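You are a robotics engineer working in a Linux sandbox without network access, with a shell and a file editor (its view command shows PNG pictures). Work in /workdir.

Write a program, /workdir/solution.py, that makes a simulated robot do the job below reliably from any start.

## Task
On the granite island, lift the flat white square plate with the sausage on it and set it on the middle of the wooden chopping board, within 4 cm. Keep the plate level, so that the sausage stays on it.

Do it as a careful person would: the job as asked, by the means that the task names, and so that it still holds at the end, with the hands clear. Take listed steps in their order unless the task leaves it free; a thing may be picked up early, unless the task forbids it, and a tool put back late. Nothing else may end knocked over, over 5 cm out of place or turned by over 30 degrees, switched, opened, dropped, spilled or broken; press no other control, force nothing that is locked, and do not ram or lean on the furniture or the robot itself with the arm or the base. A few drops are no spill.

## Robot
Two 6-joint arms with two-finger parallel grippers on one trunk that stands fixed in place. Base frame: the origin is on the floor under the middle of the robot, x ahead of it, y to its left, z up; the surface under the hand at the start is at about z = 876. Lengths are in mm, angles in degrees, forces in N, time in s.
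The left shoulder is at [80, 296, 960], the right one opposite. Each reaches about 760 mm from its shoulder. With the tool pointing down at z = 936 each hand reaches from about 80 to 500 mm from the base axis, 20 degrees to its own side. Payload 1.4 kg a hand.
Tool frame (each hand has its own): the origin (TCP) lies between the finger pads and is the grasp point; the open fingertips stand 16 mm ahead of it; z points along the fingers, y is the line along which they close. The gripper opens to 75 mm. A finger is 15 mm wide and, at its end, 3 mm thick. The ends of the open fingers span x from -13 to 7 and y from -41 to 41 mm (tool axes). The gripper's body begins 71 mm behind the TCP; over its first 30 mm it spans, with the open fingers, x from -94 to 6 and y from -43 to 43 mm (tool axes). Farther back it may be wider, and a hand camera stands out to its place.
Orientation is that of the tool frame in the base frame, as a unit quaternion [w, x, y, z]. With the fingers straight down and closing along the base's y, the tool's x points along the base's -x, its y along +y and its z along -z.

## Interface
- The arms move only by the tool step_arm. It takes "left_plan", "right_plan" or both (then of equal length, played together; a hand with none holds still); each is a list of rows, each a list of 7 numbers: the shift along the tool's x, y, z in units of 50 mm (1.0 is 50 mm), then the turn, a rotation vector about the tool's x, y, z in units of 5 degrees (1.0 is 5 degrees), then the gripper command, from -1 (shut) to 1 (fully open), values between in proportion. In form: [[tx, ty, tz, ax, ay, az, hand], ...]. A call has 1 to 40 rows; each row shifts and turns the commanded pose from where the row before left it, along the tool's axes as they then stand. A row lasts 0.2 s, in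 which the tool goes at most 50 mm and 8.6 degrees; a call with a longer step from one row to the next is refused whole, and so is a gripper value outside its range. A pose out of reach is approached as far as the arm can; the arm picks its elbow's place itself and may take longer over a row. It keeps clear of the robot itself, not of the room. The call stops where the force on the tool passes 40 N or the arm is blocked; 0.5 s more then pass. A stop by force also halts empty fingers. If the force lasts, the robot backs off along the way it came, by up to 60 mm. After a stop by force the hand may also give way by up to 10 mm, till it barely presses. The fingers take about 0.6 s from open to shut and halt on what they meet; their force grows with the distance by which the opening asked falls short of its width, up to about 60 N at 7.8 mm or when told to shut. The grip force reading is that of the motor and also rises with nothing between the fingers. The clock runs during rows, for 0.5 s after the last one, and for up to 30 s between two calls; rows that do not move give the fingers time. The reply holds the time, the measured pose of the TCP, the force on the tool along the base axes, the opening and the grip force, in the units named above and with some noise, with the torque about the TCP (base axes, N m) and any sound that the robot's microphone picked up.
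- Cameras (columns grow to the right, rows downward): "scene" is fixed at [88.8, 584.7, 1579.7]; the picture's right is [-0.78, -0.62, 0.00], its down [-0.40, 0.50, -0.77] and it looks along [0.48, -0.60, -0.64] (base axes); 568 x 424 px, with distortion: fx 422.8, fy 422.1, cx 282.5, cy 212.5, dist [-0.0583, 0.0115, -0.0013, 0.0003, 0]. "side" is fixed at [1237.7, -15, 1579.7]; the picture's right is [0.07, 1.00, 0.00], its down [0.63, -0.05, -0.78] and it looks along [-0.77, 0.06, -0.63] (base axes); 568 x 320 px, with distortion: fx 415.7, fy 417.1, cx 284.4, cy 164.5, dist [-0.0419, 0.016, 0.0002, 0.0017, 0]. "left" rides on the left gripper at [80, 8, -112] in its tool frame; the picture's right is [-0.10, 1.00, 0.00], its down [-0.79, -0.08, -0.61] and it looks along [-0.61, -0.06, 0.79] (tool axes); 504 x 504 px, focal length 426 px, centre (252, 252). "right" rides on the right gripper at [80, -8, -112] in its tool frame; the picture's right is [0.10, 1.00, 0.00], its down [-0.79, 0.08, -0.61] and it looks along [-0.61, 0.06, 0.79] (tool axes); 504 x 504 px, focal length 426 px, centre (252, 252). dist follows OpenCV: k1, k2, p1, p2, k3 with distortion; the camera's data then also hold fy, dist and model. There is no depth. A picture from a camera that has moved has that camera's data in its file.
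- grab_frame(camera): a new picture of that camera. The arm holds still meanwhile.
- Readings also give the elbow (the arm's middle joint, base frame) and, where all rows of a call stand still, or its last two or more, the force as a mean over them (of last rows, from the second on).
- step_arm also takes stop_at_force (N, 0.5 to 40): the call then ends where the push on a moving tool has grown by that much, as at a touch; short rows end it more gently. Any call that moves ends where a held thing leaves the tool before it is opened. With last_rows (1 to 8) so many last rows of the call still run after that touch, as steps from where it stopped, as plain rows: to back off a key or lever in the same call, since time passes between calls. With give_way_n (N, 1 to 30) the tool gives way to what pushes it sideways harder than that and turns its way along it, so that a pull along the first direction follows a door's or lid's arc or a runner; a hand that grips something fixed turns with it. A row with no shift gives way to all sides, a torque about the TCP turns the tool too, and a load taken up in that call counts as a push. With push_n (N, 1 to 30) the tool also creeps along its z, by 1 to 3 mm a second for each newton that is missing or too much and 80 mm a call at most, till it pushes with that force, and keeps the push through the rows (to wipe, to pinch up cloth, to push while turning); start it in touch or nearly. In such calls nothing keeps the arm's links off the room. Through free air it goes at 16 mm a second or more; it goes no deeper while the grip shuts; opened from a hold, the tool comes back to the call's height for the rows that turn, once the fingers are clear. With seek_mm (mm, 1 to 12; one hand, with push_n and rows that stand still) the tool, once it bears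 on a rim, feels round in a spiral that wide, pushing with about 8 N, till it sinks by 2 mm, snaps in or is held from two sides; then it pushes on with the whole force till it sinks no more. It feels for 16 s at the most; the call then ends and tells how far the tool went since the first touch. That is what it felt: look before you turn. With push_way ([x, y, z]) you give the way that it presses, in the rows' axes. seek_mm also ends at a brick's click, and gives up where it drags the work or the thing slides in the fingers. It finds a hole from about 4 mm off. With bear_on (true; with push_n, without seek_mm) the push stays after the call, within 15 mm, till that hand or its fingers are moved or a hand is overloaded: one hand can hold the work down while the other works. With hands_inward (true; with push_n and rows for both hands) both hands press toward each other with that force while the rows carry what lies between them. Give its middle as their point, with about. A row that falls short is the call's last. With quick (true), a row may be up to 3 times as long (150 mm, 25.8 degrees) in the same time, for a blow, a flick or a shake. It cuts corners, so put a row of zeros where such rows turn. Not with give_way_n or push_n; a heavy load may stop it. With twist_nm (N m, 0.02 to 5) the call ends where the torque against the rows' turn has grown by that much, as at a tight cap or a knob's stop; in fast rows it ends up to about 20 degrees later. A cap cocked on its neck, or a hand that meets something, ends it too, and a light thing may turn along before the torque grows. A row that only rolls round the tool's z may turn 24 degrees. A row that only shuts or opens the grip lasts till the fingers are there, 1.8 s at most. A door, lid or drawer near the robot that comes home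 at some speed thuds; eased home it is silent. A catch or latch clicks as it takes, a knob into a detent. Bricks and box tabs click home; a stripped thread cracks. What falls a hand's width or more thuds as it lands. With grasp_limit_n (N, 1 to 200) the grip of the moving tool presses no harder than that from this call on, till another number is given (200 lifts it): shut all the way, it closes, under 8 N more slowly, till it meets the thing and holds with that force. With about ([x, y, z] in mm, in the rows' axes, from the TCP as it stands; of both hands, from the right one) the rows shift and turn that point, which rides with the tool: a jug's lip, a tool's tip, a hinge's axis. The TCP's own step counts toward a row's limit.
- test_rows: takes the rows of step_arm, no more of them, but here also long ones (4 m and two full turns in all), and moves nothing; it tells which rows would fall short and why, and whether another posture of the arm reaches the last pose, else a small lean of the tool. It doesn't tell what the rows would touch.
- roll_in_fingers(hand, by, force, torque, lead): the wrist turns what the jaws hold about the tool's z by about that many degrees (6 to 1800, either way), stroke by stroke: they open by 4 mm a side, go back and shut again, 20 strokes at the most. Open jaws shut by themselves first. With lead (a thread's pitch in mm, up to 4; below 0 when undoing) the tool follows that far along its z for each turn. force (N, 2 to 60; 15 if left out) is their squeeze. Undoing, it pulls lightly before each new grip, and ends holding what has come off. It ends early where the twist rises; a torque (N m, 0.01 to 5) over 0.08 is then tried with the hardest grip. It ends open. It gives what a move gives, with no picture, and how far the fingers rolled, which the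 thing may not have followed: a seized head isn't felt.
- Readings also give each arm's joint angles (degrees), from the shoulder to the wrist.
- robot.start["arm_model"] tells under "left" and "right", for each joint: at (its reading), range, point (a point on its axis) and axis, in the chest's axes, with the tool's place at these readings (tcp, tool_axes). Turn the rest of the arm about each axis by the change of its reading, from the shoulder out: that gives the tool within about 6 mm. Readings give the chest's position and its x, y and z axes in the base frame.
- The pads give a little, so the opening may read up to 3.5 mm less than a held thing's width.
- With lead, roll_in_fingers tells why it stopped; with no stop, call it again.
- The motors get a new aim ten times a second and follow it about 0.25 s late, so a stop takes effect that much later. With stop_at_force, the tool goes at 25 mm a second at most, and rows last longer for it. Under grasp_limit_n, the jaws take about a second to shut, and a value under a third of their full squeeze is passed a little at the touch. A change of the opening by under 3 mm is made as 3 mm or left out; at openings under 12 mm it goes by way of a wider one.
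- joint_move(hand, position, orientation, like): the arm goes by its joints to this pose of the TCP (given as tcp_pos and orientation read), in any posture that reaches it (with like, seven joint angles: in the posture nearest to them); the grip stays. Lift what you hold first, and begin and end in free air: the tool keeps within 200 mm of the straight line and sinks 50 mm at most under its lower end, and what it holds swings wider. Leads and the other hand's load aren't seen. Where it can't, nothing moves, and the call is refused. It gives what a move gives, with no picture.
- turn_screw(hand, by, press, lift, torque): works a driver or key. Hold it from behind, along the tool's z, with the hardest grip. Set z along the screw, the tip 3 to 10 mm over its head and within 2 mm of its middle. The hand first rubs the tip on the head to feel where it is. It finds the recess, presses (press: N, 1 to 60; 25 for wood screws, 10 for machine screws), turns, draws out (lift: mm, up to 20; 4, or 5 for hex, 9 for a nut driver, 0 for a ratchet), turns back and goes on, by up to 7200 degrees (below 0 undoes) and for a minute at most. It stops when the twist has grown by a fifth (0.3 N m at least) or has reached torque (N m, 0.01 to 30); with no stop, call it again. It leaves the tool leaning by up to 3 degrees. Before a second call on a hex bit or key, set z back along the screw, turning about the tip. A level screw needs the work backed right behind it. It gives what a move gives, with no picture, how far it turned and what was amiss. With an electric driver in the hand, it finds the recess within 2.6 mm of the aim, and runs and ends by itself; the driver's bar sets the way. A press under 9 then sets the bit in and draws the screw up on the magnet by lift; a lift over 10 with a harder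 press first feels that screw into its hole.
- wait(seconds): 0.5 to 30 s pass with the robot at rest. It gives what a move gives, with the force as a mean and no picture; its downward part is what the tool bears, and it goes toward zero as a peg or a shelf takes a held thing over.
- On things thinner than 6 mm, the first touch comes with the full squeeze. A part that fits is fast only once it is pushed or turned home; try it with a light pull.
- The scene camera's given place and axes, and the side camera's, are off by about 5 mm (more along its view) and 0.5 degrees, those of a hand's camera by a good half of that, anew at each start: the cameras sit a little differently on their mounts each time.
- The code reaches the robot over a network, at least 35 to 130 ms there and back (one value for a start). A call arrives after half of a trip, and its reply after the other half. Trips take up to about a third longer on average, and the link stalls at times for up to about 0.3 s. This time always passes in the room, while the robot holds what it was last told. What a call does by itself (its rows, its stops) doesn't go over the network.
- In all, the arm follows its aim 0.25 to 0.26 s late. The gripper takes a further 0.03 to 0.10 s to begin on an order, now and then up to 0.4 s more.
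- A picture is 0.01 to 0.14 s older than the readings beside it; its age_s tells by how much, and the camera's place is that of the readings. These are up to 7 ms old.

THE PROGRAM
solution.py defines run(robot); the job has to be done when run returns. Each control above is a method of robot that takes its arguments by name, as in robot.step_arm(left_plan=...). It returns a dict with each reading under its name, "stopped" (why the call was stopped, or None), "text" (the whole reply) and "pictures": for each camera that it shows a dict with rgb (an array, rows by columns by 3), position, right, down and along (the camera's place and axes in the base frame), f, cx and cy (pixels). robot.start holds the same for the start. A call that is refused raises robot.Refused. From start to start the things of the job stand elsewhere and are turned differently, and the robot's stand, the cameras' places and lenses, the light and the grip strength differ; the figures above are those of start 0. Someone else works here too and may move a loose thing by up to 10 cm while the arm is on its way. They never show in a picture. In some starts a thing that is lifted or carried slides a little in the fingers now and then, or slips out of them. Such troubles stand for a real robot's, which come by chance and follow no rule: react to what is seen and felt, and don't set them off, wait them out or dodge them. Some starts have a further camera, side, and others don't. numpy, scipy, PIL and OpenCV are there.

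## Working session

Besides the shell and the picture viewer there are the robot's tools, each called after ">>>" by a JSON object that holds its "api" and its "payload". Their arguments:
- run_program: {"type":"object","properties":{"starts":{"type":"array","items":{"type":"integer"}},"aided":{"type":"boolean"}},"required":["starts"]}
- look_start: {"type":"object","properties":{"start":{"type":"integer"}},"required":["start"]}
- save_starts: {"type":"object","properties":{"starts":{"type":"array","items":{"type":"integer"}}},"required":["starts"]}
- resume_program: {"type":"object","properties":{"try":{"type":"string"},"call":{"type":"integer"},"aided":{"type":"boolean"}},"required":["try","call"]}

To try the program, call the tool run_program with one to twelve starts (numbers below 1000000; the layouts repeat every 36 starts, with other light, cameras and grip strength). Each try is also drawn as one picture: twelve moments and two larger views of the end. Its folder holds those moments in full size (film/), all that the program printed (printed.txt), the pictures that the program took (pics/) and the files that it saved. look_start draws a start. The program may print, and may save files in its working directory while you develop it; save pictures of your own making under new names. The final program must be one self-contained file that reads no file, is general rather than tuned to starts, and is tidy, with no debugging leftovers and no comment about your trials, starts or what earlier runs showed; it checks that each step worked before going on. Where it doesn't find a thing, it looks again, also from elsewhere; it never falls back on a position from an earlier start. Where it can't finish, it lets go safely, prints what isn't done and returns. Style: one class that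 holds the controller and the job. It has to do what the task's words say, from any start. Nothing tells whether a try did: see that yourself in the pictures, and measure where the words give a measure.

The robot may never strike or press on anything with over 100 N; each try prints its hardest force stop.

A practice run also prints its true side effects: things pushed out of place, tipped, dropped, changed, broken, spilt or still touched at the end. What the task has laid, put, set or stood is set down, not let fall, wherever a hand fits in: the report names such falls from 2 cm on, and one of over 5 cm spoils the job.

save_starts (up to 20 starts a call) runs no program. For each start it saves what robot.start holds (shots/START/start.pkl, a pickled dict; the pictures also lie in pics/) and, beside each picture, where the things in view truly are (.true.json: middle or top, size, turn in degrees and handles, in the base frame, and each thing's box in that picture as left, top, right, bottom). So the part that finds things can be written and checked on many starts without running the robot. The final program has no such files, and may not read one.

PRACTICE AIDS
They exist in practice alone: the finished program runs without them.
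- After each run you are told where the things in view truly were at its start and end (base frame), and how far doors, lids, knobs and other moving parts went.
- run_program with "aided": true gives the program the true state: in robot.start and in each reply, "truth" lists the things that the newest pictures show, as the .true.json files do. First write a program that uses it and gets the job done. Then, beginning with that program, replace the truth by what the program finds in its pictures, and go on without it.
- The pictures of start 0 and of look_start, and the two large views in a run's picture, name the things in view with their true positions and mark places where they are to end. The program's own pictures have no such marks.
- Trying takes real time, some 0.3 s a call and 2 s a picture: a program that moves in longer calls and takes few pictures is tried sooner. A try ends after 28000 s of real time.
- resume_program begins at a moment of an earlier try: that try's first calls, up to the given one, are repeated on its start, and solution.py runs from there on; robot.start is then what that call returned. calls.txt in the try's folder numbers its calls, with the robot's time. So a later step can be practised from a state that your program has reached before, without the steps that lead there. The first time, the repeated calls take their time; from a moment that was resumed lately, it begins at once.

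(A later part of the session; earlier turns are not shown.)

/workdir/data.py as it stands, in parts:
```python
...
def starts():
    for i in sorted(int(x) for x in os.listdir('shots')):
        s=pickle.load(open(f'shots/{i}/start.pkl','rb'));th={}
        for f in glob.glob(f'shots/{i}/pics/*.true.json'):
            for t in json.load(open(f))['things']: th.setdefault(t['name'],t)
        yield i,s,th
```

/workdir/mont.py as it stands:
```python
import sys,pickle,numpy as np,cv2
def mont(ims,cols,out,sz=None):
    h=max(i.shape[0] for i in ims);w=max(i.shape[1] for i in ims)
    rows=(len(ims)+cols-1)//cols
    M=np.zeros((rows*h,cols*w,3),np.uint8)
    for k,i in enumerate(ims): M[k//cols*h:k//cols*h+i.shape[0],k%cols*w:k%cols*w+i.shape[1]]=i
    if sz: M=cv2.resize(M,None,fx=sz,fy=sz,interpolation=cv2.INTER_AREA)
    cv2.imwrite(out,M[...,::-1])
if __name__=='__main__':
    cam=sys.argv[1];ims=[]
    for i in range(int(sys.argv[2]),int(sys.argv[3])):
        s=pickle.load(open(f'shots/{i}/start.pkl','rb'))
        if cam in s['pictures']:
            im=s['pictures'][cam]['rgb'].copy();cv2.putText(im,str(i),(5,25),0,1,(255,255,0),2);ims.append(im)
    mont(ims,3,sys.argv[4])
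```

```bash
cd /workdir && cat tail.py && cat showlog.py && cat kin.py && cat data.py && ls runs
```

```text
import pickle
np.set_printoptions(precision=1, suppress=True, linewidth=220)
LOG = []
def say(*a): LOG.append(' '.join(str(x) for x in a))
class Dev(PlateJob):
    log = []
    keys = set()
    def tr(s, r):
        for t in r.get('truth', []) or []:
            if t['name'] == 'square plate':
                return 'TRUE', t['centre'], 'yaw', t['yaw'], 'tilt', t['tilt']
        return ()
    def move(s, hand, *a, **k):
        ok = super().move(hand, *a, **k)
        p, R = s.pose(hand); c, C = s.command[hand]; st = s.state
        import inspect
        who = [f.function for f in inspect.stack()[1:4] if f.function not in ('steer', 'move')][0]
        say(f"{who} {hand[0]} t{st['time']}", p, 'lag', p - c, s.turn_of(R @ C.T), 'Fz', st[hand + '_ft_force'][2], 'gap', st[hand + '_finger_gap'], st[hand + '_grasp_force'], '' if ok else 'FAIL ' + str(st['stopped']),
              [l for l in st['text'].split('\n') if any(w in l for w in ('sound', 'reach', 'heard', 'thud', 'slip'))] or '')
        return ok
    def look(s, camera):
        r = s.robot.grab_frame(camera=camera)
        s.raw = r
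        s.log.append(dict(tag=str(len(s.log)), pics={camera: r['pictures'][camera]}, state={k: v for k, v in s.state.items() if k != 'pictures'}, skew=s.skew, held=s.held, truth=r.get('truth'), fits=[]))
        return s.make_view(camera, r['pictures'][camera])
    def fit(s, view, thing, guess, doubt, reach, pivot=None):
        f = super().fit(view, thing, guess, doubt, reach, pivot)
        s.log[-1]['fits'].append(dict(f, thing=thing, guess=guess, doubt=doubt, reach=reach, pivot=pivot))
        key = (len(s.log), thing, tuple((f['pose'][0] / 8).round()))
        if (f['valid'] and f['support'] > .45 or doubt in (NEAR, PINCHED) or view['camera'] == 'left' and f['valid']) and key not in s.keys:
            s.keys.add(key)
            x = ''
            if view['camera'] == 'left':
                p, R = s.hand_pose(); x = f"tool {(f['pose'][0]-p)@R} {s.turn_of(s.sideways(0,GRIP_PITCH)@R.T@f['pose'][1])} skew {s.turn_of(s.skew)}"
            say(f"   #{len(s.log)-1} {view['camera']} {thing}", f['pose'][0], s.turn_of(f['pose'][1]), f"s{f['support']:.2f} a{f['agree']:.2f}", '' if f['valid'] else 'INVALID', x, *(s.tr(s.raw) if thing == 'plate' else ()))
        return f
def run(robot):
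    d = Dev(robot)
    try: d.work()
    finally:
        open('dev.txt','w').write('\n'.join(LOG)+'\n')
        pickle.dump(dict(log=d.log, arm_model=d.arm_model), open('log.pkl', 'wb'))
import sys,pickle,cv2,numpy as np
from mont import mont
L=pickle.load(open(sys.argv[1]+'/log.pkl','rb'))['log'];ims=[]
for k in map(int,sys.argv[3].split(',')):
    e=L[k]
    for c,p in e['pics'].items():
        im=p['rgb'].copy()
        for th in('plate','board'):
            fs=[f for f in e['fits'] if f['thing']==th]
            if fs:
                f=max(fs,key=lambda f:f['support']+f['valid'])
                for u,g in zip(f['pix'],f['good']):
                    if abs(u).max()<2000: cv2.circle(im,(int(u[0]+.5),int(u[1]+.5)),1,(0,255,0) if g else (0,0,255),-1)
        if c in('left','right') and abs(p['right'][2])>abs(p['down'][2]): im=np.rot90(im,1 if p['right'][2]>0 else -1)
        im=np.ascontiguousarray(im);cv2.putText(im,e['tag']+' '+c,(5,20),0,.7,(255,255,0),2);ims.append(im)
mont(ims,int(sys.argv[2]),'v/a.png',.8)
import numpy as np, pickle
from scipy.spatial.transform import Rotation as Rot
from scipy.optimize import least_squares
def fk(m,q,chest=np.array([0,0,960.])):
    R=np.eye(3);t=np.zeros(3);pts=[]
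    for i in range(7):
        a=np.array(m['axis'][i]);p=np.array(m['point'][i])
        pts.append(R@p+t+chest)
        if not a.any(): continue
        r=Rot.from_rotvec(a/np.linalg.norm(a)*np.radians(q[i]-m['at'][i])).as_matrix()
        t=t+R@(p-r@p);R=R@r
    return R@np.array(m['tcp'])+t+chest, R@np.array(m['tool_axes']).T, np.array(pts)
def ik(m,p,R,q0=None):
    idx=[0,1,3,4,5,6];rg=np.array(m['range'])[idx]
    q=np.array(m['at'] if q0 is None else q0,float)
    def f(x):
        q[idx]=x;pp,RR,_=fk(m,q)
        return np.r_[pp-p,np.degrees(Rot.from_matrix(RR@R.T).as_rotvec())*3]
    r=least_squares(f,np.clip(q[idx],rg[:,0]+.1,rg[:,1]-.1),bounds=(rg[:,0],rg[:,1]))
    q[idx]=r.x
    return q.copy(),np.linalg.norm(r.fun)
def side(yaw,pitch,cam=-1):
    y,p=np.radians([yaw,pitch])
    z=np.array([np.cos(y)*np.cos(p),np.sin(y)*np.cos(p),-np.sin(p)])
    x=cam*np.array([-np.sin(y),np.cos(y),0])
    return np.c_[x,np.cross(z,x),z]
if __name__=='__main__':
    np.set_printoptions(precision=0,suppress=True)
    m=pickle.load(open('shots/0/start.pkl','rb'))['arm_model']['left']
    for cam in(-1,1):
      for name,p,yaw in [('a',(430,13,930),0),('b',(430,-87,930),0),('c',(530,-137,930),0),('pre',(370,13,960),0),('B1',(445,321,950),0),('B2',(736,243,950),0),('B3',(670,385,950),0),('B4',(490,228,950),0),('look',(330,150,1100),0)]:
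        for pitch in (20,35):
            q,e=ik(m,np.array(p),side(yaw,pitch,cam),[20,20,0,80,0,90,cam*80])
            print(cam,name,pitch,q,round(e,1),fk(m,q)[2][3:].tolist() and fk(m,q)[2][3:].ravel())
import pickle,json,glob,os,numpy as np
def starts():
    for i in sorted(int(x) for x in os.listdir('shots')):
        s=pickle.load(open(f'shots/{i}/start.pkl','rb'));th={}
        for f in glob.glob(f'shots/{i}/pics/*.true.json'):
            for t in json.load(open(f))['things']: th.setdefault(t['name'],t)
        yield i,s,th
003_start2
004_start2
005_start2
006_start2
007_start2
008_start0
008_start13
008_start21
008_start29
008_start3
008_start4
```

```bash
cd /workdir && cut -c1-210 runs/008_start3/dev.txt
```

```text
clear_hands r t1.4 [ 304.9 -300.5 1018. ] lag [-0.8 -0.6 -2. ] [-0.   0.3 -0. ] Fz -2.4 gap 75.0 0.1  
clear_hands r t2.8 [ 253.2 -401.7 1019.7] lag [ 3.2 -1.7 -0.3] [-0.5  0.2 -0.1] Fz 1.8 gap 75.0 0.0  
clear_hands l t3.6 [ 238.1  461.1 1033.8] lag [ 0.1 -0.1 -0.1] [ 0.  -0.  -0.1] Fz -0.5 gap 75.0 0.0  
clear_hands l t5.8 [ 296.   219.8 1020.5] lag [-4.  -0.2  0.5] [-0.3  0.7 -0.2] Fz -3.8 gap 75.0 0.0  
   #0 scene plate [537.5 -85.1 936.5] [0.  0.1 0.6] s1.00 a1.00   TRUE [528.0, -87.0, 925.0] yaw 90.0 tilt 0
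   #0 scene board [690.9 279.9 933.8] [-0.1  0.  36.3] s0.99 a0.99  
pick l t9.6 [ 370.9  -30.1 1063.9] lag [-0.6  1.9  2.9] [-0.8  0.3  0.1] Fz 3.3 gap 75.0 0.1  
   #1 left plate [536.7 -71.4 927.8] [0.2 1.3 1.3] s0.69 a1.00  tool [-69.4 -10.7 206.9] [  2.  -10.1  -9.2] skew [0. 0. 0.] TRUE [528.0, -87.0, 925.0] yaw 90.0 tilt 0
   #1 left plate [542.  -12.2 927.6] [-15.1   2.7 -27.8] s0.38 a0.59  tool [-12.2  -0.2 219.2] [-10.3  -6.6 -39.6] skew [0. 0. 0.] TRUE [528.0, -87.0, 925.0] yaw 90.0 tilt 0
pick l t11.2 [401.2 -76.1 964.1] lag [2.  0.8 5.2] [-1.2  0.3 -0.1] Fz 3.1 gap 31.6 0.1  
   #2 left plate [538.5 -75.9 929.4] [-0.7  0.3  0.4] s0.42 a0.99  tool [ -2.5  31.  138.1] [-0.2  0.5 -0.8] skew [-0.2 -1.3  0. ] TRUE [528.0, -87.0, 925.0] yaw 90.0 tilt 0
pick l t12.5 [404.2 -78.3 939. ] lag [-1.3 -1.1  6.8] [-0.8 -0.3  0.4] Fz 2.4 gap 31.6 0.1  
pick l t13.3 [406.8 -76.6 934.4] lag [-2.1 -1.2  3.9] [-0.3 -0.3  0.4] Fz 2.2 gap 31.6 0.1  
pick l t14.1 [407.2 -76.7 934.4] lag [-2.4 -1.4  0.9] [ 0.4 -0.4  0.2] Fz 1.6 gap 31.6 0.2  
   #3 left plate [541.1 -74.3 929.9] [ 0.  -0.   0.5] s0.46 a1.00  tool [  1.9  56.6 121.5] [-0.6  0.1  0.3] skew [ 0.5 -1.6 -0. ] TRUE [528.0, -87.0, 925.0] yaw 90.0 tilt 0
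pick l t16.0 [448.1 -71.2 934.6] lag [-2.3  2.5  2. ] [0.2 0.1 0.2] Fz 0.5 gap 31.6 0.1  
pick l t16.8 [449.1 -75.1 933.4] lag [-1.2  2.5  1.9] [-0.   0.4 -0.1] Fz 0.5 gap 31.6 0.0  
   #4 left plate [538.5 -77.7 928.7] [0.1 0.2 0.1] s0.28 a1.00  tool [-2.9 36.7 81.6] [ 0.3 -0.  -0. ] skew [ 0.5 -1.6 -0. ] TRUE [528.0, -87.0, 925.0] yaw 90.0 tilt 0
pick l t19.2 [447.2 -77.3 924.5] lag [-1.5  0.4  2.3] [-0.2  0.3 -0.2] Fz 1.9 gap 2.9 53.5  
   #5 left plate [541.3 -78.8 931. ] [ 0.5  0.7 -0.5] s0.29 a0.87  tool [-1.7 48.4 80.9] [ 0.9  0.7 -0.6] skew [ 0.4 -1.8 -0. ] TRUE [533.0, -88.0, 926.0] yaw 91.0 tilt 1
lift l t20.7 [448.1 -76.5 927.1] lag [ -0.7   1.3 -16. ] [ 0.6  1.2 -0. ] Fz -5.2 gap 2.9 53.8  
   #6 left plate [542.3 -77.8 932.8] [ 0.7  1.1 -0.4] s0.28 a0.85  tool [-1.8 48.1 81.2] [ 0.8  0.9 -0.7] skew [ 0.4 -1.8 -0. ] TRUE [533.0, -88.0, 927.0] yaw 91.0 tilt 2
lift l t22.2 [444.9 -75.1 931.8] lag [ -2.9   3.5 -31.5] [ 2.2  3.3 -0.5] Fz -5.2 gap 2.9 54.2  
   #7 left plate [539.4 -77.8 935.6] [ 1.7  2.4 -1.2] s0.28 a0.83  tool [-2.2 48.  81.5] [ 0.9  1.1 -0.9] skew [ 0.4 -1.8 -0. ] TRUE [531.0, -87.0, 929.0] yaw 90.0 tilt 3
lift l t23.8 [444.2 -75.8 935.4] lag [ -5.8   5.  -45.9] [ 4.5  5.8 -1.7] Fz -5.5 gap 2.9 54.1  
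   #8 left plate [538.5 -78.7 938.5] [ 2.3  2.7 -1.3] s0.29 a0.87  tool [-1.7 47.5 81.5] [ 0.9  1.3 -0.6] skew [ 0.4 -1.8 -0. ] TRUE [530.0, -88.0, 932.0] yaw 89.0 tilt 4
lift l t25.3 [445.2 -77.5 944.6] lag [ -7.8   4.8 -54.3] [ 5.6  7.5 -2.5] Fz -7.1 gap 2.9 54.4  
   #9 left plate [539.4 -80.5 949.2] [ 1.3  1.8 -1.5] s0.28 a0.85  tool [-1.8 47.6 81.4] [ 1.1  1.3 -0.7] skew [ 0.4 -1.8 -0. ] TRUE [531.0, -90.0, 942.0] yaw 89.0 tilt 3
lift l t26.7 [447.9 -82.2 962.3] lag [ -7.2   0.1 -52.4] [ 4.6  7.4 -3.3] Fz -7.3 gap 2.9 53.9  
   #10 left plate [542.7 -84.7 971.5] [-0.9 -0.5 -1.3] s0.25 a0.74  tool [-2.1 49.1 81.6] [ 1.2  1.  -0.9] skew [ 0.4 -1.8 -0. ] TRUE [534.0, -94.0, 965.0] yaw 90.0 tilt 1
   #11 scene plate [543.5 -91.7 977.3] [-1.1  0.4 -0.2] s0.89 a1.00   TRUE [534.0, -94.0, 965.0] yaw 90.0 tilt 1
   #11 scene board [690.9 280.  934.1] [-0.   0.  36.3] s0.99 a0.99  
carry l t29.2 [476.4 -11.7 968.1] lag [ -8.1  -1.1 -44.1] [ 4.3  6.7 -2.4] Fz -8.2 gap 2.9 54.0  
   #12 left plate [570.  -11.8 976.8] [ 0.  -0.8  0.4] s0.29 a0.88  tool [-3.4 47.6 81.1] [ 1.2  1.1 -1.6] skew [ 0.4 -1.8 -0. ] TRUE [561.0, -21.0, 973.0] yaw 92.0 tilt 0
   #13 scene plate [568.6 -20.2 983.2] [-0.1  0.2  2. ] s0.89 a1.00   TRUE [561.0, -21.0, 973.0] yaw 92.0 tilt 0
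   #13 scene board [690.5 280.2 933. ] [ 0.   0.  36.2] s0.98 a0.99  
carry l t31.5 [504.8  61.5 958. ] lag [-10.1   0.9 -46.7] [ 4.   7.6 -2. ] Fz -5.4 gap 2.9 53.5  
   #14 left plate [598.4  64.7 964.3] [0.1 0.7 2.4] s0.26 a0.81  tool [-3.7 47.5 80.8] [ 1.3  1.  -1.8] skew [ 0.4 -1.8 -0. ] TRUE [590.0, 56.0, 962.0] yaw 94.0 tilt 1
   #15 scene plate [598.9  57.4 973.9] [0.2 1.4 4.1] s0.82 a0.92   TRUE [590.0, 56.0, 962.0] yaw 94.0 tilt 1
   #15 scene board [690.6 280.1 933.6] [-0.   0.  36.3] s0.78 a0.94  
carry l t33.8 [535.1 133.2 957.8] lag [-11.5   1.7 -49.6] [ 3.6  9.2 -1.6] Fz -5.2 gap 2.9 53.9  
   #16 left plate [628.9 141.3 962.7] [-0.3  1.7  5.2] s0.26 a0.77  tool [-2.1 47.7 81.3] [ 1.1  1.2 -0.9] skew [ 0.4 -1.8 -0. ] TRUE [621.0, 132.0, 963.0] yaw 96.0 tilt 2
   #17 scene plate [627.9 132.6 972.2] [0.1 2.2 6.2] s0.89 a1.00   TRUE [621.0, 132.0, 963.0] yaw 96.0 tilt 2
   #17 scene board [690.5 280.2 933.3] [-0.  -0.  36.2] s0.64 a0.92  
carry l t36.1 [565.7 204.3 953.6] lag [-14.    1.5 -56.4] [ 2.3 10.5 -1. ] Fz -5.1 gap 2.9 54.6  
   #18 left plate [659.1 213.3 959.1] [-0.9  1.2  5.8] s0.24 a0.75  tool [-3.9 47.6 80.9] [ 1.3  1.1 -1.9] skew [ 0.4 -1.8 -0. ] TRUE [652.0, 206.0, 961.0] yaw 98.0 tilt 1
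   #19 scene plate [659.7 207.7 971.4] [-0.1  1.7  7.9] s0.89 a1.00   TRUE [652.0, 206.0, 961.0] yaw 98.0 tilt 1
   #19 scene board [690.  280.2 932.6] [-0.1 -0.  36.3] s0.60 a0.99  
carry l t38.4 [596.  271.5 961.4] lag [-20.1  -0.9 -55.4] [ 0.8 10.8 -0.7] Fz -4.4 gap 2.9 53.6  
   #20 left plate [689.2 284.1 968. ] [-1.5  0.5  7.9] s0.23 a0.70  tool [-2.6 47.6 81.4] [ 1.1  1.3 -1.2] skew [ 0.4 -1.8 -0. ] TRUE [682.0, 277.0, 971.0] yaw 99.0 tilt 1
   #21 scene plate [689.7 278.4 982.5] [-0.2  0.6  9.2] s0.89 a1.00   TRUE [682.0, 277.0, 971.0] yaw 99.0 tilt 1
   #21 scene board [689.3 280.3 930.8] [-0.1 -0.  36.3] s0.61 a0.90  
carry l t39.7 [603.6 275.  955.5] lag [-20.9  -0.4 -60.4] [ 0.7 11.8 -0.9] Fz -4.7 gap 2.9 54.0  
   #22 left plate [696.9 285.3 961.5] [-0.1  0.9  6.6] s0.24 a0.72  tool [-2.6 47.5 81.2] [ 1.2  1.3 -1.2] skew [ 0.4 -1.8 -0. ] TRUE [690.0, 278.0, 964.0] yaw 98.0 tilt 1
   #23 scene plate [697.4 279.  975.7] [1.3 0.9 7.9] s0.89 a1.00   TRUE [690.0, 278.0, 964.0] yaw 98.0 tilt 1
   #23 scene board [689.6 280.2 931.4] [-0.1 -0.  36.3] s0.68 a0.98  
set_down l t44.1 [600.9 272.4 936.5] lag [-2.8 -2.6 -4. ] [-0.7  1.4 -0.4] Fz 0.4 gap 2.9 54.4  
set_down l t45.3 [603.1 273.4 934.5] lag [-0.6 -1.6  5. ] [-0.6  0.5 -0.3] Fz 5.0 gap 2.9 53.8  
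let_go l t47.3 [608.8 273.2 946.5] lag [ 2.5 -0.8  5.8] [-0.4 -1.8 -0.3] Fz -0.2 gap 31.9 0.2  
withdraw l t49.0 [562.4 267.6 947. ] lag [ 5.7 -0.3  2.3] [-0.2 -0.8 -0.4] Fz -0.8 gap 31.9 0.1  
withdraw l t50.5 [ 536.7  266.  1021.4] lag [-0.2  0.6 -9.3] [ 0.2  0.8 -0.3] Fz -4.5 gap 31.9 0.1  
   #24 scene plate [698.5 278.5 959. ] [0.  0.1 7.7] s1.00 a1.00   TRUE [690.0, 277.0, 947.0] yaw 98.0 tilt 0
   #24 scene board [690.3 280.  933.1] [-0.1  0.1 36.3] s0.81 a1.00  
```

```bash
cd /workdir && python -c "
import pickle,numpy as np
s=pickle.load(open('shots/0/start.pkl','rb'))
print(s['arm_model']['left'])
print(list(s.keys()))
"; for r in 13 21 29; do echo == $r; grep -v '#' runs/008_start$r/dev.txt | cut -c1-150 | grep -E 'FAIL|sound|heard|thud' ; grep 'left plate' runs/008_start$r/dev.txt | sed -E 's/.* (s0\.[0-9]+ a[0-9.]+).*tool (\[[^]]*\]) (\[[^]]*\]).*TRUE(.*)/\1 \2 \3 \4/' ; done
```

```text
{'at': [10.98, 7.31, 0.0, 118.08, 55.33, 90.4, 10.99], 'range': [[-148.0, 173.0], [-88.0, 118.0], [0.0, 0.0], [2.0, 175.0], [-88.0, 88.0], [2.0, 178.0], [-118.0, 118.0]], 'point': [[60.0, 300.0, -40.9], [79.6, 296.2, 0.0], [79.6, 296.2, 0.0], [112.6, 289.8, 261.9], [342.8, 245.1, 168.9], [380.7, 237.8, 94.4], [341.5, 245.7, 59.6]], 'axis': [[0.0, 0.0, -1.0], [0.1904, 0.9817, 0.0], [0.0, 0.0, 0.0], [0.1904, 0.9817, 0.0], [0.1904, 0.9817, 0.0], [0.9816, -0.1904, -0.0126], [0.011, -0.0092, 0.9999]], 'slides': [False, False, False, False, False, False, False], 'tcp': [296.1, 246.8, -70.9], 'tool_axes': [[-0.9999, -0.0003, 0.011], [-0.0002, 1.0, 0.0092], [-0.011, 0.0092, -0.9999]]}
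['stopped', 'text', 'time', 'left_tcp_pos', 'left_orientation', 'left_ft_force', 'left_moment', 'left_finger_gap', 'left_grasp_force', 'left_joint angles', 'left_elbow', 'right_tcp_pos', 'right_orientation', 'right_ft_force', 'right_moment', 'right_finger_gap', 'right_grasp_force', 'right_joint angles', 'right_elbow', 'chest position', 'chest axes', 'pictures', 'arm_model']
== 13
s0.79 a0.89 [-87.1  -1.3 188.4] [ -4.8 -11.8  -9. ]  [528.0, -37.0, 925.0] yaw 90.0 tilt 0
s0.48 a1.00 [ -5.5  34.6 138.9] [-0.9  0.8 -1. ]  [528.0, -37.0, 925.0] yaw 90.0 tilt 0
s0.46 a1.00 [  1.3  54.1 122.4] [-0.3  0.2  0.2]  [528.0, -37.0, 925.0] yaw 90.0 tilt 0
s0.29 a1.00 [ 1.7 37.7 83.5] [ 0.7 -0.1  0.2]  [528.0, -37.0, 925.0] yaw 90.0 tilt 0
s0.28 a0.87 [ 0.7 49.1 79.1] [ 0.6  0.2 -0.8]  [534.0, -37.0, 926.0] yaw 91.0 tilt 1
s0.29 a0.88 [ 1.4 48.7 79.4] [ 0.4  0.5 -0.5]  [534.0, -37.0, 927.0] yaw 91.0 tilt 2
s0.28 a0.85 [ 1.2 48.6 79.6] [ 0.4  0.8 -0.6]  [532.0, -36.0, 929.0] yaw 90.0 tilt 3
s0.28 a0.87 [ 1.2 48.2 79.9] [ 0.5  1.  -0.6]  [531.0, -34.0, 930.0] yaw 90.0 tilt 4
s0.28 a0.87 [ 1.9 48.4 80.8] [ 0.2  1.5 -0.2]  [536.0, -39.0, 934.0] yaw 88.0 tilt 3
s0.27 a0.81 [ 2.3 48.5 81.1] [ 0.   1.6 -0. ]  [541.0, -41.0, 953.0] yaw 89.0 tilt 1
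s0.28 a0.83 [ 2.  48.6 81.3] [-0.1  1.7 -0.3]  [540.0, -45.0, 963.0] yaw 89.0 tilt 1
s0.29 a0.88 [ 3.6 47.6 82.2] [0.2 2.5 0.7]  [543.0, -43.0, 959.0] yaw 89.0 tilt 1
s0.30 a0.92 [ 4.5 47.1 82.6] [0.3 2.8 1.2]  [573.0, 35.0, 954.0] yaw 91.0 tilt 0
s0.29 a0.88 [ 3.9 47.2 82.5] [0.5 2.8 0.9]  [603.0, 108.0, 950.0] yaw 92.0 tilt 2
s0.28 a0.87 [ 4.1 47.3 82.7] [0.5 2.8 1. ]  [638.0, 177.0, 951.0] yaw 94.0 tilt 3
s0.28 a0.86 [ 3.  46.7 81.8] [0.2 2.8 0.5]  [667.0, 249.0, 952.0] yaw 95.0 tilt 4
s0.28 a0.87 [ 2.9 47.2 81.9] [0.3 2.7 0.4]  [673.0, 273.0, 952.0] yaw 95.0 tilt 3
s0.28 a0.85 [ 3.5 46.9 81.8] [0.4 2.8 0.7]  [662.0, 290.0, 951.0] yaw 96.0 tilt 3
s0.28 a0.86 [ 3.2 47.  81.9] [0.4 2.7 0.6]  [655.0, 294.0, 951.0] yaw 97.0 tilt 3
== 21
s0.82 a0.98 [-89.   -7.1 186.7] [  1.1 -10.8 -10.9]  [528.0, 13.0, 925.0] yaw 90.0 tilt 0
s0.42 a1.00 [ -0.4  28.3 141.9] [ 0.9  0.7 -0.1]  [528.0, 13.0, 925.0] yaw 90.0 tilt 0
s0.46 a1.00 [  3.3  55.3 120.3] [ 0.1 -0.4  0.8]  [528.0, 13.0, 925.0] yaw 90.0 tilt 0
s0.29 a1.00 [-0.4 38.1 84.5] [0.5 0.2 0.6]  [528.0, 13.0, 925.0] yaw 90.0 tilt 0
s0.29 a0.89 [-0.6 49.5 81.8] [0.8 0.8 0. ]  [533.0, 12.0, 926.0] yaw 90.0 tilt 1
s0.29 a0.89 [-0.6 48.6 82.1] [0.7 1.1 0.1]  [533.0, 13.0, 927.0] yaw 90.0 tilt 2
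s0.29 a0.87 [-1.6 48.8 82.1] [ 0.7  1.2 -0.5]  [531.0, 15.0, 930.0] yaw 90.0 tilt 4
s0.28 a0.85 [-0.9 48.2 82.3] [ 0.8  1.4 -0.1]  [531.0, 14.0, 931.0] yaw 90.0 tilt 4
s0.28 a0.87 [-1.6 48.2 82.3] [ 0.8  1.4 -0.5]  [535.0, 11.0, 946.0] yaw 90.0 tilt 2
s0.28 a0.85 [-2.2 47.7 82.1] [ 1.1  1.3 -0.8]  [537.0, 10.0, 964.0] yaw 90.0 tilt 1
s0.27 a0.81 [-0.8 48.3 82.5] [ 0.8  1.5 -0.1]  [561.0, 82.0, 969.0] yaw 94.0 tilt 1
s0.23 a0.70 [-4.8 47.9 81.6] [ 1.2  1.2 -2.2]  [584.0, 159.0, 957.0] yaw 98.0 tilt 2
s0.22 a0.67 [-3.5 47.2 82.2] [ 1.2  1.5 -1.5]  [613.0, 234.0, 952.0] yaw 101.0 tilt 3
s0.24 a0.75 [ 0.5 47.4 83.8] [0.9 2.4 0.6]  [639.0, 311.0, 954.0] yaw 105.0 tilt 3
s0.24 a0.75 [ 0.9 47.3 83.9] [0.7 2.5 0.8]  [670.0, 382.0, 951.0] yaw 106.0 tilt 3
s0.24 a0.75 [ 0.5 47.2 83.8] [0.8 2.5 0.6]  [678.0, 399.0, 953.0] yaw 106.0 tilt 2
== 29
s0.99 a0.99 [-82.7   9.7 188.6] [ -1.3 -12.6 -10.5]  [528.0, 13.0, 925.0] yaw 90.0 tilt 0
s0.42 a1.00 [ -2.6  27.4 143.2] [0.5 0.6 0.4]  [528.0, 13.0, 925.0] yaw 90.0 tilt 0
s0.46 a1.00 [  2.2  53.7 120.9] [-0.1  0.2  0.1]  [528.0, 13.0, 925.0] yaw 90.0 tilt 0
s0.29 a0.98 [ 2.1 36.6 83.3] [ 0.8  0.  -0. ]  [528.0, 13.0, 925.0] yaw 90.0 tilt 0
s0.27 a0.84 [-1.4 48.3 79.3] [ 1.3  0.5 -1.8]  [535.0, 13.0, 926.0] yaw 90.0 tilt 1
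s0.26 a0.82 [-1.8 47.8 79.4] [ 1.3  0.8 -2.1]  [535.0, 14.0, 927.0] yaw 90.0 tilt 2
s0.25 a0.78 [-2.  47.7 79.7] [ 1.4  1.1 -2.2]  [532.0, 16.0, 929.0] yaw 90.0 tilt 4
s0.24 a0.76 [-2.  47.  79.6] [ 1.4  1.2 -2.2]  [532.0, 16.0, 930.0] yaw 90.0 tilt 4
s0.25 a0.77 [-1.  47.3 79.8] [ 1.3  1.3 -1.6]  [536.0, 11.0, 942.0] yaw 89.0 tilt 2
s0.24 a0.76 [-1.5 47.2 79.9] [ 1.3  1.3 -1.9]  [538.0, 10.0, 958.0] yaw 90.0 tilt 1
s0.23 a0.74 [-2.4 46.5 79.4] [ 1.5  1.2 -2.4]  [536.0, 88.0, 971.0] yaw 94.0 tilt 1
s0.24 a0.75 [-1.4 46.1 80.3] [ 1.9  1.9 -1.8]  [544.0, 171.0, 958.0] yaw 99.0 tilt 3
s0.21 a0.66 [-1.5 45.9 80. ] [ 1.8  1.7 -1.9]  [540.0, 249.0, 953.0] yaw 103.0 tilt 3
s0.20 a0.64 [-1.6 45.7 80. ] [ 1.9  1.7 -1.9]  [538.0, 325.0, 953.0] yaw 107.0 tilt 4
s0.21 a0.67 [-1.1 45.8 80.4] [ 1.7  2.  -1.7]  [541.0, 362.0, 953.0] yaw 108.0 tilt 5
```

```bash
cd /workdir && for r in 29 21; do echo == $r; sed -n '/^lift/,$p' runs/008_start$r/dev.txt | grep -v board | sed -E 's/tool .*skew \[[^]]*\]//; s/gap.*//' | cut -c1-140 | tail -n 24; done
```

```text
== 29
   #9 left plate [528.8   4.7 963.3] [ 0.7  1.5 -1.6] s0.25 a0.77   TRUE [536.0, 11.0, 942.0] yaw 89.0 tilt 2
lift l t26.2 [438.3   4.6 971.6] lag [ -7.    0.4 -47.6] [ 4.7  7.2 -3.3] Fz -6.5 
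   #10 left plate [530.8   3.9 979.6] [ 0.  -0.1 -1.5] s0.24 a0.76   TRUE [538.0, 10.0, 958.0] yaw 90.0 tilt 1
   #11 scene plate [536.8   1.  968.6] [-1.4  1.3 -0.1] s0.91 a1.00   TRUE [538.0, 10.0, 958.0] yaw 90.0 tilt 1
carry l t28.6 [438.4  76.7 982.3] lag [ -8.2  -1.1 -37.3] [ 3.9  6.7 -2.3] Fz -5.7 
   #12 left plate [529.8  83.1 991.2] [-0.1 -1.   3. ] s0.23 a0.74   TRUE [536.0, 88.0, 971.0] yaw 94.0 tilt 1
   #13 scene plate [534.   78.8 980.7] [-1.7  0.5  4.5] s0.84 a0.93   TRUE [536.0, 88.0, 971.0] yaw 94.0 tilt 1
carry l t30.9 [442.5 151.5 973.8] lag [ -7.2  -0.1 -36.1] [ 3.1  7.  -2.3] Fz -4.8 
   #14 left plate [533.9 165.3 980.2] [0.  0.8 7.5] s0.24 a0.75   TRUE [544.0, 171.0, 958.0] yaw 99.0 tilt 3
   #15 scene plate [541.  161.1 966.3] [-2.4  2.1  8.9] s0.91 a1.00   TRUE [544.0, 171.0, 958.0] yaw 99.0 tilt 3
carry l t33.3 [440.9 224.4 969.5] lag [ -9.4  -1.4 -38.9] [ 2.6  8.4 -2. ] Fz -6.4 
   #16 left plate [530.8 244.3 975.1] [ 0.1  1.1 11.4] s0.21 a0.66   TRUE [540.0, 249.0, 953.0] yaw 103.0 tilt 3
   #17 scene plate [536.9 239.8 960.1] [-2.7  2.6 12.9] s0.91 a1.00   TRUE [540.0, 249.0, 953.0] yaw 103.0 tilt 3
carry l t35.6 [440.5 295.1 969.4] lag [-12.7  -5.3 -42.1] [ 1.2  8.8 -1.9] Fz -5.5 
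   #18 left plate [528.8 320.6 975.9] [-0.7  0.4 15. ] s0.20 a0.64   TRUE [538.0, 325.0, 953.0] yaw 107.0 tilt 4
   #19 scene plate [534.  315.6 958.9] [-4.   2.2 16.6] s0.90 a1.00   TRUE [538.0, 325.0, 953.0] yaw 107.0 tilt 4
carry l t37.4 [444.8 330.3 971.2] lag [-11.8  -4.3 -43.6] [ 0.1  9.4 -1.7] Fz -5.6 
   #20 left plate [532.6 358.9 977. ] [-1.1  0.9 16.9] s0.21 a0.67   TRUE [541.0, 362.0, 953.0] yaw 108.0 tilt 5
   #21 scene plate [537.7 352.7 959.8] [-4.4  2.5 18.2] s0.89 a1.00   TRUE [541.0, 362.0, 953.0] yaw 108.0 tilt 5
set_down l t41.1 [445.2 331.4 959.4] lag [0.3 0.9 7. ] [ 1.3 -0.2 -0.6] Fz -1.0 
let_go l t43.1 [449.2 332.5 967.8] lag [ 1.4 -0.1  2. ] [ 0.8 -1.  -0.2] Fz -2.5 
withdraw l t45.0 [404.1 317.9 969.5] lag [ 4.2 -0.4 -0.3] [ 0.1 -0.2 -0.4] Fz -1.0 
withdraw l t46.4 [ 381.6  312.4 1049.8] lag [ 0.9 -0.2 -6. ] [ 0.4  0.7 -0.5] Fz -3.9 
   #22 scene plate [540.2 353.  954.9] [-0.1  0.3 17.5] s1.00 a1.00   TRUE [543.0, 363.0, 947.0] yaw 108.0 tilt 0
== 21
   #12 scene plate [538.6  22.  968.6] [0.2 0.9 0.4] s0.84 a1.00   TRUE [537.0, 10.0, 964.0] yaw 90.0 tilt 1
carry l t29.0 [467.6  72.7 975.7] lag [ -6.6  -1.6 -39. ] [ 3.7  6.8 -2.4] Fz -5.0 
   #13 left plate [562.6  78.5 984.2] [-0.4 -0.3  3.8] s0.27 a0.81   TRUE [561.0, 82.0, 969.0] yaw 94.0 tilt 1
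   #14 scene plate [562.4  93.9 974.1] [0.  1.2 3.9] s0.84 a1.00   TRUE [561.0, 82.0, 969.0] yaw 94.0 tilt 1
carry l t31.4 [492.1 143.9 965.6] lag [-10.1  -0.8 -41.9] [ 3.2  8.  -2. ] Fz -6.1 
   #15 left plate [586.4 151.  972.2] [0.4 0.7 4.9] s0.23 a0.70   TRUE [584.0, 159.0, 957.0] yaw 98.0 tilt 2
   #16 scene plate [587.4 168.7 960.4] [0.1 2.2 7.7] s0.85 a1.00   TRUE [584.0, 159.0, 957.0] yaw 98.0 tilt 2
carry l t33.8 [519.4 213.  963.4] lag [-11.8  -0.9 -47.5] [ 2.2  9.5 -1.7] Fz -5.1 
   #17 left plate [613.  227.7 967.8] [-0.5  1.8  9.4] s0.22 a0.67   TRUE [613.0, 234.0, 952.0] yaw 101.0 tilt 3
   #18 scene plate [615.4 244.3 956.1] [-0.9  3.1 11.1] s0.85 a1.00   TRUE [613.0, 234.0, 952.0] yaw 101.0 tilt 3
carry l t36.2 [542.7 283.1 966.5] lag [-17.6  -1.  -50.3] [ 0.6 10.3 -1.3] Fz -4.6 
   #19 left plate [635.7 307.4 971.6] [-1.5  1.6 14.8] s0.24 a0.75   TRUE [639.0, 311.0, 954.0] yaw 105.0 tilt 3
   #20 scene plate [641.3 320.4 958. ] [-1.7  2.2 14.8] s0.86 a1.00   TRUE [639.0, 311.0, 954.0] yaw 105.0 tilt 3
carry l t38.7 [573.7 352.1 963. ] lag [-17.9  -4.3 -55.7] [-0.9 10.9 -1. ] Fz -5.3 
   #21 left plate [666.  378.6 969.5] [-1.4  0.8 16.2] s0.24 a0.75   TRUE [670.0, 382.0, 951.0] yaw 106.0 tilt 3
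   #22 scene plate [671.7 391.1 955.1] [-1.9  1.7 15.8] s0.86 a1.00   TRUE [670.0, 382.0, 951.0] yaw 106.0 tilt 3
carry l t40.3 [582.1 369.5 964.5] lag [-18.7  -4.6 -59.7] [-1.5 11.3 -0.6] Fz -4.7 
   #23 left plate [674.3 396.  971.8] [-0.5  0.4 16.2] s0.24 a0.75   TRUE [678.0, 399.0, 953.0] yaw 106.0 tilt 2
   #24 scene plate [680.4 408.1 956.5] [-1.2  1.2 16.1] s0.85 a0.99   TRUE [678.0, 399.0, 953.0] yaw 106.0 tilt 2
set_down l t44.7 [582.4 368.1 953.9] lag [ 0.3 -1.5  5.5] [ 1.   0.4 -0.8] Fz 2.5 
let_go l t46.7 [586.7 369.1 962. ] lag [1.4 0.3 1.8] [ 0.5 -1.  -0.1] Fz -1.4 
withdraw l t48.5 [539.8 357.1 962. ] lag [ 2.7  1.5 -2.2] [ 0.3  0.3 -0.4] Fz -0.4 
withdraw l t50.0 [ 518.5  351.6 1043. ] lag [ 0.7  1.3 -7.2] [ 0.1  0.8 -0. ] Fz -3.2 
   #25 scene plate [682.2 406.5 950. ] [ 0.3  0.3 15.3] s0.95 a1.00   TRUE [679.0, 398.0, 947.0] yaw 105.0 tilt 0
```

```bash
cd /workdir && grep -v '#' runs/008_start4/dev.txt | head -n 12 | cut -c1-420; echo; grep -v '#' runs/008_start0/dev.txt | head -n 12 | tail -n 8| cut -c1-420
```

```text
clear_hands r t1.4 [ 408.2 -296.3 1012.1] lag [0. 0. 0.] [0. 0. 0.] Fz 1.1 gap 74.9 0.1 FAIL None ['right hand out of reach, approached as far as the arm can: row 4 (row 4: joint 4 at its end (1 is at the shoulder); short by 12.0 mm and 0.0 degrees)']
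clear_hands r t3.2 [ 243.2 -402.  1022.9] lag [-6.8 -2.   2.9] [-0.   2.4 -0.3] Fz 1.7 gap 74.9 0.1  
clear_hands l t4.6 [ 299.2  248.7 1015.8] lag [-3.   1.6 -4.2] [0.2 0.8 0.1] Fz -3.4 gap 74.9 0.0  
clear_hands l t5.4 [ 298.3  221.8 1021.7] lag [-1.7  1.8  1.7] [-0.1 -0.6 -0. ] Fz -0.9 gap 74.9 0.1  
pick l t8.0 [ 383.2   67.1 1038.6] lag [0. 0. 0.] [0. 0. 0.] Fz -1.4 gap 74.9 0.1 FAIL None ['left hand out of reach, approached as far as the arm can: row 8 (row 8: joint 4 at its end (1 is at the shoulder); short by 26.0 mm and 6.0 degrees)']
let_go l t10.3 [ 387.6   68.3 1041.6] lag [ 0.9 -4.1  0. ] [-0.1 -0.4 -0.4] Fz -0.9 gap 32.2 0.0  
withdraw l t11.1 [ 387.6   68.4 1041.6] lag [0. 0. 0.] [0. 0. 0.] Fz -0.1 gap 32.2 0.1 FAIL None ['left hand out of reach, approached as far as the arm can: row 1 (row 1: joint 4 at its end (1 is at the shoulder); short by 9.0 mm and 0.0 degrees)']
withdraw l t11.8 [ 387.3   68.2 1041.6] lag [0. 0. 0.] [0. 0. 0.] Fz 1.9 gap 32.2 0.2 FAIL None ['left hand out of reach, approached as far as the arm can: row 1 (row 1: joint 4 at its end (1 is at the shoulder); short by 20.0 mm and 0.0 degrees)']
pick l t13.2 [ 396.    48.6 1043.7] lag [0. 0. 0.] [0. 0. 0.] Fz -5.1 gap 44.8 0.0 FAIL None ['left hand out of reach, approached as far as the arm can: row 2 (row 2: joint 4 at its end (1 is at the shoulder); short by 26.0 mm and 6.0 degrees)']
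let_go l t15.5 [ 399.6   52.8 1044.4] lag [-0.2 -0.6 -2.7] [ 0.5  0.  -0.3] Fz 0.0 gap 32.2 0.1  
withdraw l t17.1 [ 369.2   45.1 1041.6] lag [0. 0. 0.] [0. 0. 0.] Fz 1.3 gap 32.2 0.0 FAIL None ['left hand out of reach, approached as far as the arm can: row 5 (row 5: joint 4 at its end (1 is at the shoulder); short by 9.0 mm and 0.0 degrees)']
withdraw l t17.9 [ 368.1   44.4 1041.7] lag [0. 0. 0.] [0. 0. 0.] Fz -1.4 gap 32.2 0.0 FAIL None ['left hand out of reach, approached as far as the arm can: row 1 (row 1: joint 4 at its end (1 is at the shoulder); short by 19.0 mm and 0.0 degrees)']

pick l t8.2 [ 356.9  109.6 1032.1] lag [0. 0. 0.] [0. 0. 0.] Fz -1.8 gap 75.0 0.1 FAIL None ['left hand out of reach, approached as far as the arm can: row 6 (row 6: joint 4 at its end (1 is at the shoulder); short by 26.0 mm and 7.0 degrees)']
let_go l t10.4 [ 361.2  116.2 1032.6] lag [ 1.5  0.5 -1.6] [ 0.3  0.2 -0.3] Fz 0.8 gap 31.9 0.1  
withdraw l t11.6 [ 349.8  108.2 1030.4] lag [0. 0. 0.] [0. 0. 0.] Fz 4.3 gap 31.9 0.0 FAIL None ['left hand out of reach, approached as far as the arm can: row 3 (row 3: joint 4 at its end (1 is at the shoulder); short by 10.0 mm and 0.0 degrees)']
withdraw l t12.4 [ 347.9  107.8 1030.5] lag [0. 0. 0.] [0. 0. 0.] Fz -1.9 gap 31.9 0.0 FAIL None ['left hand out of reach, approached as far as the arm can: row 1 (row 1: joint 4 at its end (1 is at the shoulder); short by 21.0 mm and 0.0 degrees)']
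pick l t14.6 [ 353.    94.6 1037.4] lag [0. 0. 0.] [0. 0. 0.] Fz -4.2 gap 36.9 0.0 FAIL None ['left hand out of reach, approached as far as the arm can: row 1 (row 1: joint 4 at its end (1 is at the shoulder); short by 10.0 mm and 2.0 degrees)']
let_go l t16.8 [ 356.8  100.7 1033.7] lag [ 0.7  0.3 -6.1] [ 0.8  0.6 -0.3] Fz 1.7 gap 32.4 0.0  
withdraw l t18.2 [ 336.3   87.2 1034.4] lag [0. 0. 0.] [0. 0. 0.] Fz 2.0 gap 32.4 0.0 FAIL None ['left hand out of reach, approached as far as the arm can: row 4 (row 4: joint 4 at its end (1 is at the shoulder); short by 9.0 mm and 0.0 degrees)']
withdraw l t19.1 [ 335.3   87.6 1034.5] lag [0. 0. 0.] [0. 0. 0.] Fz 0.6 gap 32.4 0.0 FAIL None ['left hand out of reach, approached as far as the arm can: row 1 (row 1: joint 4 at its end (1 is at the shoulder); short by 20.0 mm and 0.0 degrees)']
```

```bash
cd /workdir && python -c "
from data import *
np.set_printoptions(precision=0,suppress=True,linewidth=200)
seen=set()
for i,s,th in starts():
    if i>=36: break
    print(i,np.array(s['left_tcp_pos']),np.array(s['left_joint angles']),'R',np.array(s['right_tcp_pos']),'P',th['square plate']['centre'][:2],'B',th['board'].get('top',th['board'].get('centre'))[:2],th['board']['yaw'],'cam',np.array(s['pictures']['scene']['position']))
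"
```

```text
0 [296. 247. 889.] [ 11.   7.   0. 118.  55.  90.  11.] R [ 395. -298.  884.] P [628.0, -137.0] B [644.0, 209.0] 80.0 cam [  89.  585. 1580.]
1 [303. 299. 886.] [  0.   8.   0. 118.  55.  90.  -0.] R [ 299. -244.  884.] P [528.0, 13.0] B [590.0, 365.0] 126.0 cam [1309.  484. 1522.]
2 [299. 244. 885.] [ 11.   8.   0. 119.  54.  90.  11.] R [ 300. -244.  885.] P [528.0, -37.0] B [608.0, 313.0] 9.0 cam [1208.  -86. 1656.]
3 [ 238.  461. 1034.] [-36.   1.   0.  91.  88.  90. -36.] R [ 306. -300.  884.] P [528.0, -87.0] B [687.0, 278.0] 36.0 cam [1228.  256. 1730.]
4 [302. 247. 885.] [ 11.   8.   0. 119.  53.  91.  11.] R [ 399. -297.  885.] P [628.0, -137.0] B [836.0, 243.0] 82.0 cam [ 999. -410. 1771.]
5 [306. 298. 884.] [  0.   8.   0. 118.  54.  90.  -0.] R [ 299. -244.  884.] P [528.0, 13.0] B [705.0, 396.0] 77.0 cam [1196.  713. 1592.]
6 [ 237.  463. 1034.] [-36.   1.   0.  91.  88.  90. -36.] R [ 308. -302.  885.] P [528.0, -87.0] B [682.0, 274.0] -20.0 cam [1347. -173. 1528.]
7 [298. 245. 884.] [ 11.   8.   0. 119.  54.  90.  11.] R [ 296. -247.  884.] P [528.0, -37.0] B [646.0, 316.0] 97.0 cam [1321.  761. 1843.]
8 [299. 246. 885.] [ 11.   8.   0. 119.  54.  90.  11.] R [ 299. -246.  884.] P [528.0, -37.0] B [764.0, 346.0] 107.0 cam [1454.  240. 1543.]
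9 [300. 244. 885.] [ 12.   8.   0. 118.  54.  90.  11.] R [ 394. -299.  885.] P [628.0, -137.0] B [689.0, 204.0] -13.0 cam [ 176. -603. 2035.]
10 [306. 300. 884.] [  0.   8.   0. 118.  54.  90.  -0.] R [ 300. -244.  884.] P [528.0, 13.0] B [618.0, 375.0] -49.0 cam [1578. -211. 1798.]
11 [300. 246. 886.] [ 11.   8.   0. 118.  54.  90.  11.] R [ 300. -244.  885.] P [528.0, -37.0] B [589.0, 228.0] -178.0 cam [1143.  427. 1532.]
12 [305. 300. 885.] [  0.   8.   0. 118.  54.  90.  -0.] R [ 299. -245.  884.] P [528.0, 13.0] B [610.0, 332.0] 96.0 cam [ 969. -453. 1617.]
13 [300. 244. 884.] [ 11.   8.   0. 119.  53.  90.  11.] R [ 299. -246.  884.] P [528.0, -37.0] B [666.0, 285.0] -6.0 cam [ 225.  644. 1706.]
14 [ 235.  462. 1034.] [-36.   1.   0.  91.  88.  90. -36.] R [ 299. -246.  884.] P [528.0, -37.0] B [544.0, 321.0] 155.0 cam [1118.  588. 1518.]
15 [299. 244. 885.] [ 11.   8.   0. 119.  54.  90.  11.] R [ 299. -244.  884.] P [528.0, -37.0] B [591.0, 319.0] -93.0 cam [  37.  713. 2082.]
16 [297. 246. 886.] [ 11.   8.   0. 118.  54.  90.  11.] R [ 299. -246.  884.] P [528.0, -37.0] B [746.0, 304.0] 19.0 cam [1304. -336. 1560.]
17 [298. 244. 885.] [ 11.   8.   0. 119.  54.  90.  11.] R [ 301. -245.  885.] P [528.0, -37.0] B [772.0, 366.0] -24.0 cam [ 116.  560. 1813.]
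18 [ 237.  460. 1033.] [-36.   2.   0.  91.  88.  90. -36.] R [ 308. -300.  885.] P [528.0, -87.0] B [668.0, 209.0] 169.0 cam [  88.  434. 1821.]
19 [ 237.  463. 1034.] [-36.   1.   0.  91.  88.  90. -36.] R [ 305. -298.  884.] P [528.0, -87.0] B [687.0, 334.0] 39.0 cam [ 728.  668. 1848.]
20 [302. 246. 885.] [ 11.   8.   0. 119.  53.  90.  11.] R [ 299. -246.  884.] P [528.0, -37.0] B [698.0, 317.0] 61.0 cam [  50.  518. 1766.]
21 [306. 300. 884.] [  0.   8.   0. 118.  54.  90.  -0.] R [ 300. -244.  884.] P [528.0, 13.0] B [668.0, 408.0] 92.0 cam [  40.  826. 2087.]
22 [ 238.  462. 1035.] [-36.   1.   0.  91.  88.  90. -36.] R [ 306. -302.  884.] P [528.0, -87.0] B [587.0, 259.0] 124.0 cam [1138. -166. 1692.]
23 [300. 244. 886.] [ 11.   7.   0. 118.  54.  90.  11.] R [ 398. -300.  885.] P [628.0, -137.0] B [663.0, 215.0] -70.0 cam [  34.  521. 1601.]
24 [301. 247. 886.] [ 11.   7.   0. 119.  53.  91.  12.] R [ 298. -247.  884.] P [528.0, -37.0] B [630.0, 314.0] 22.0 cam [ 764. -432. 1793.]
25 [299. 244. 885.] [ 11.   8.   0. 119.  54.  90.  11.] R [ 300. -245.  884.] P [528.0, -37.0] B [619.0, 345.0] -61.0 cam [1064.  688. 1652.]
26 [301. 245. 886.] [ 11.   8.   0. 118.  53.  90.  11.] R [ 300. -244.  885.] P [528.0, -37.0] B [628.0, 326.0] 67.0 cam [  24.  501. 1767.]
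27 [299. 247. 886.] [ 11.   8.   0. 118.  54.  90.  11.] R [ 298. -246.  884.] P [528.0, -37.0] B [634.0, 351.0] -28.0 cam [1020. -450. 2137.]
28 [299. 246. 884.] [ 11.   8.   0. 119.  54.  90.  11.] R [ 299. -246.  884.] P [528.0, -37.0] B [683.0, 341.0] 5.0 cam [  -6.  750. 2025.]
29 [ 237.  463. 1035.] [-36.   1.   0.  91.  88.  91. -36.] R [ 300. -244.  885.] P [528.0, 13.0] B [550.0, 360.0] -130.0 cam [1171.  256. 1701.]
30 [300. 244. 885.] [ 11.   8.   0. 119.  54.  90.  11.] R [ 301. -245.  885.] P [528.0, -37.0] B [707.0, 371.0] 11.0 cam [ 188. -527. 2132.]
31 [300. 244. 886.] [ 12.   8.   0. 118.  54.  90.  11.] R [ 398. -296.  885.] P [628.0, -137.0] B [684.0, 207.0] -107.0 cam [ 157. -411. 1695.]
32 [299. 244. 884.] [ 12.   8.   0. 119.  54.  90.  11.] R [ 299. -246.  884.] P [528.0, -37.0] B [765.0, 385.0] 92.0 cam [1330.  392. 1654.]
33 [300. 244. 886.] [ 11.   8.   0. 119.  54.  90.  11.] R [ 300. -246.  884.] P [528.0, -37.0] B [695.0, 325.0] -67.0 cam [ -11.  508. 1731.]
34 [299. 246. 885.] [ 11.   8.   0. 119.  54.  90.  11.] R [ 300. -246.  885.] P [528.0, -37.0] B [686.0, 287.0] 163.0 cam [1626. -210. 1744.]
35 [ 238.  462. 1034.] [-36.   1.   0.  91.  88.  90. -36.] R [ 306. -300.  885.] P [528.0, -87.0] B [700.0, 262.0] 17.0 cam [1128.  609. 1627.]
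```

```bash
cd /workdir && cat mont.py && python -c "
from data import *
from mont import mont
import cv2
ims=[]
for i,s,th in starts():
    if i in (0,3,18,23,9,14): 
        im=s['pictures']['scene']['rgb'].copy(); cv2.putText(im,str(i),(5,20),0,.7,(255,255,0),2); ims.append(im)
    if i==3:
        for n,t in th.items(): print(n,t.get('centre',t.get('top')),t.get('size'))
mont(ims,3,'v/a.png',.9)
"
```

```text
import sys,pickle,numpy as np,cv2
def mont(ims,cols,out,sz=None):
    h=max(i.shape[0] for i in ims);w=max(i.shape[1] for i in ims)
    rows=(len(ims)+cols-1)//cols
    M=np.zeros((rows*h,cols*w,3),np.uint8)
    for k,i in enumerate(ims): M[k//cols*h:k//cols*h+i.shape[0],k%cols*w:k%cols*w+i.shape[1]]=i
    if sz: M=cv2.resize(M,None,fx=sz,fy=sz,interpolation=cv2.INTER_AREA)
    cv2.imwrite(out,M[...,::-1])
if __name__=='__main__':
    cam=sys.argv[1];ims=[]
    for i in range(int(sys.argv[2]),int(sys.argv[3])):
        s=pickle.load(open(f'shots/{i}/start.pkl','rb'))
        if cam in s['pictures']:
            im=s['pictures'][cam]['rgb'].copy();cv2.putText(im,str(i),(5,25),0,1,(255,255,0),2);ims.append(im)
    mont(ims,3,sys.argv[4])
square plate [528.0, -87.0, 925.0] [227.0, 227.0, 22.0]
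board [687.0, 278.0, 936.0] [331.0, 225.0]
bay leaf [242.0, 487.0, 935.0] [66.0, 22.0, 3.0]
spice dish [217.0, 460.0, 930.0] [115.0, 115.0, 33.0]
utensil crock [340.0, 570.0, 994.0] [125.0, 122.0, 160.0]
onion [453.0, -274.0, 947.0] [68.0, 68.0, 71.0]
square bowl [525.0, -481.0, 945.0] [231.0, 231.0, 61.0]
smoked sausage [526.0, -88.0, 934.0] None
tomato [607.0, -248.0, 948.0] None
vegetable cupboard drawer [595.0, -67.0, 758.0] None
wooden spoon [440.0, 810.0, 922.0] [299.0, 48.0, 16.0]
ladle [540.0, -705.0, 958.0] [309.0, 82.0, 87.0]
```

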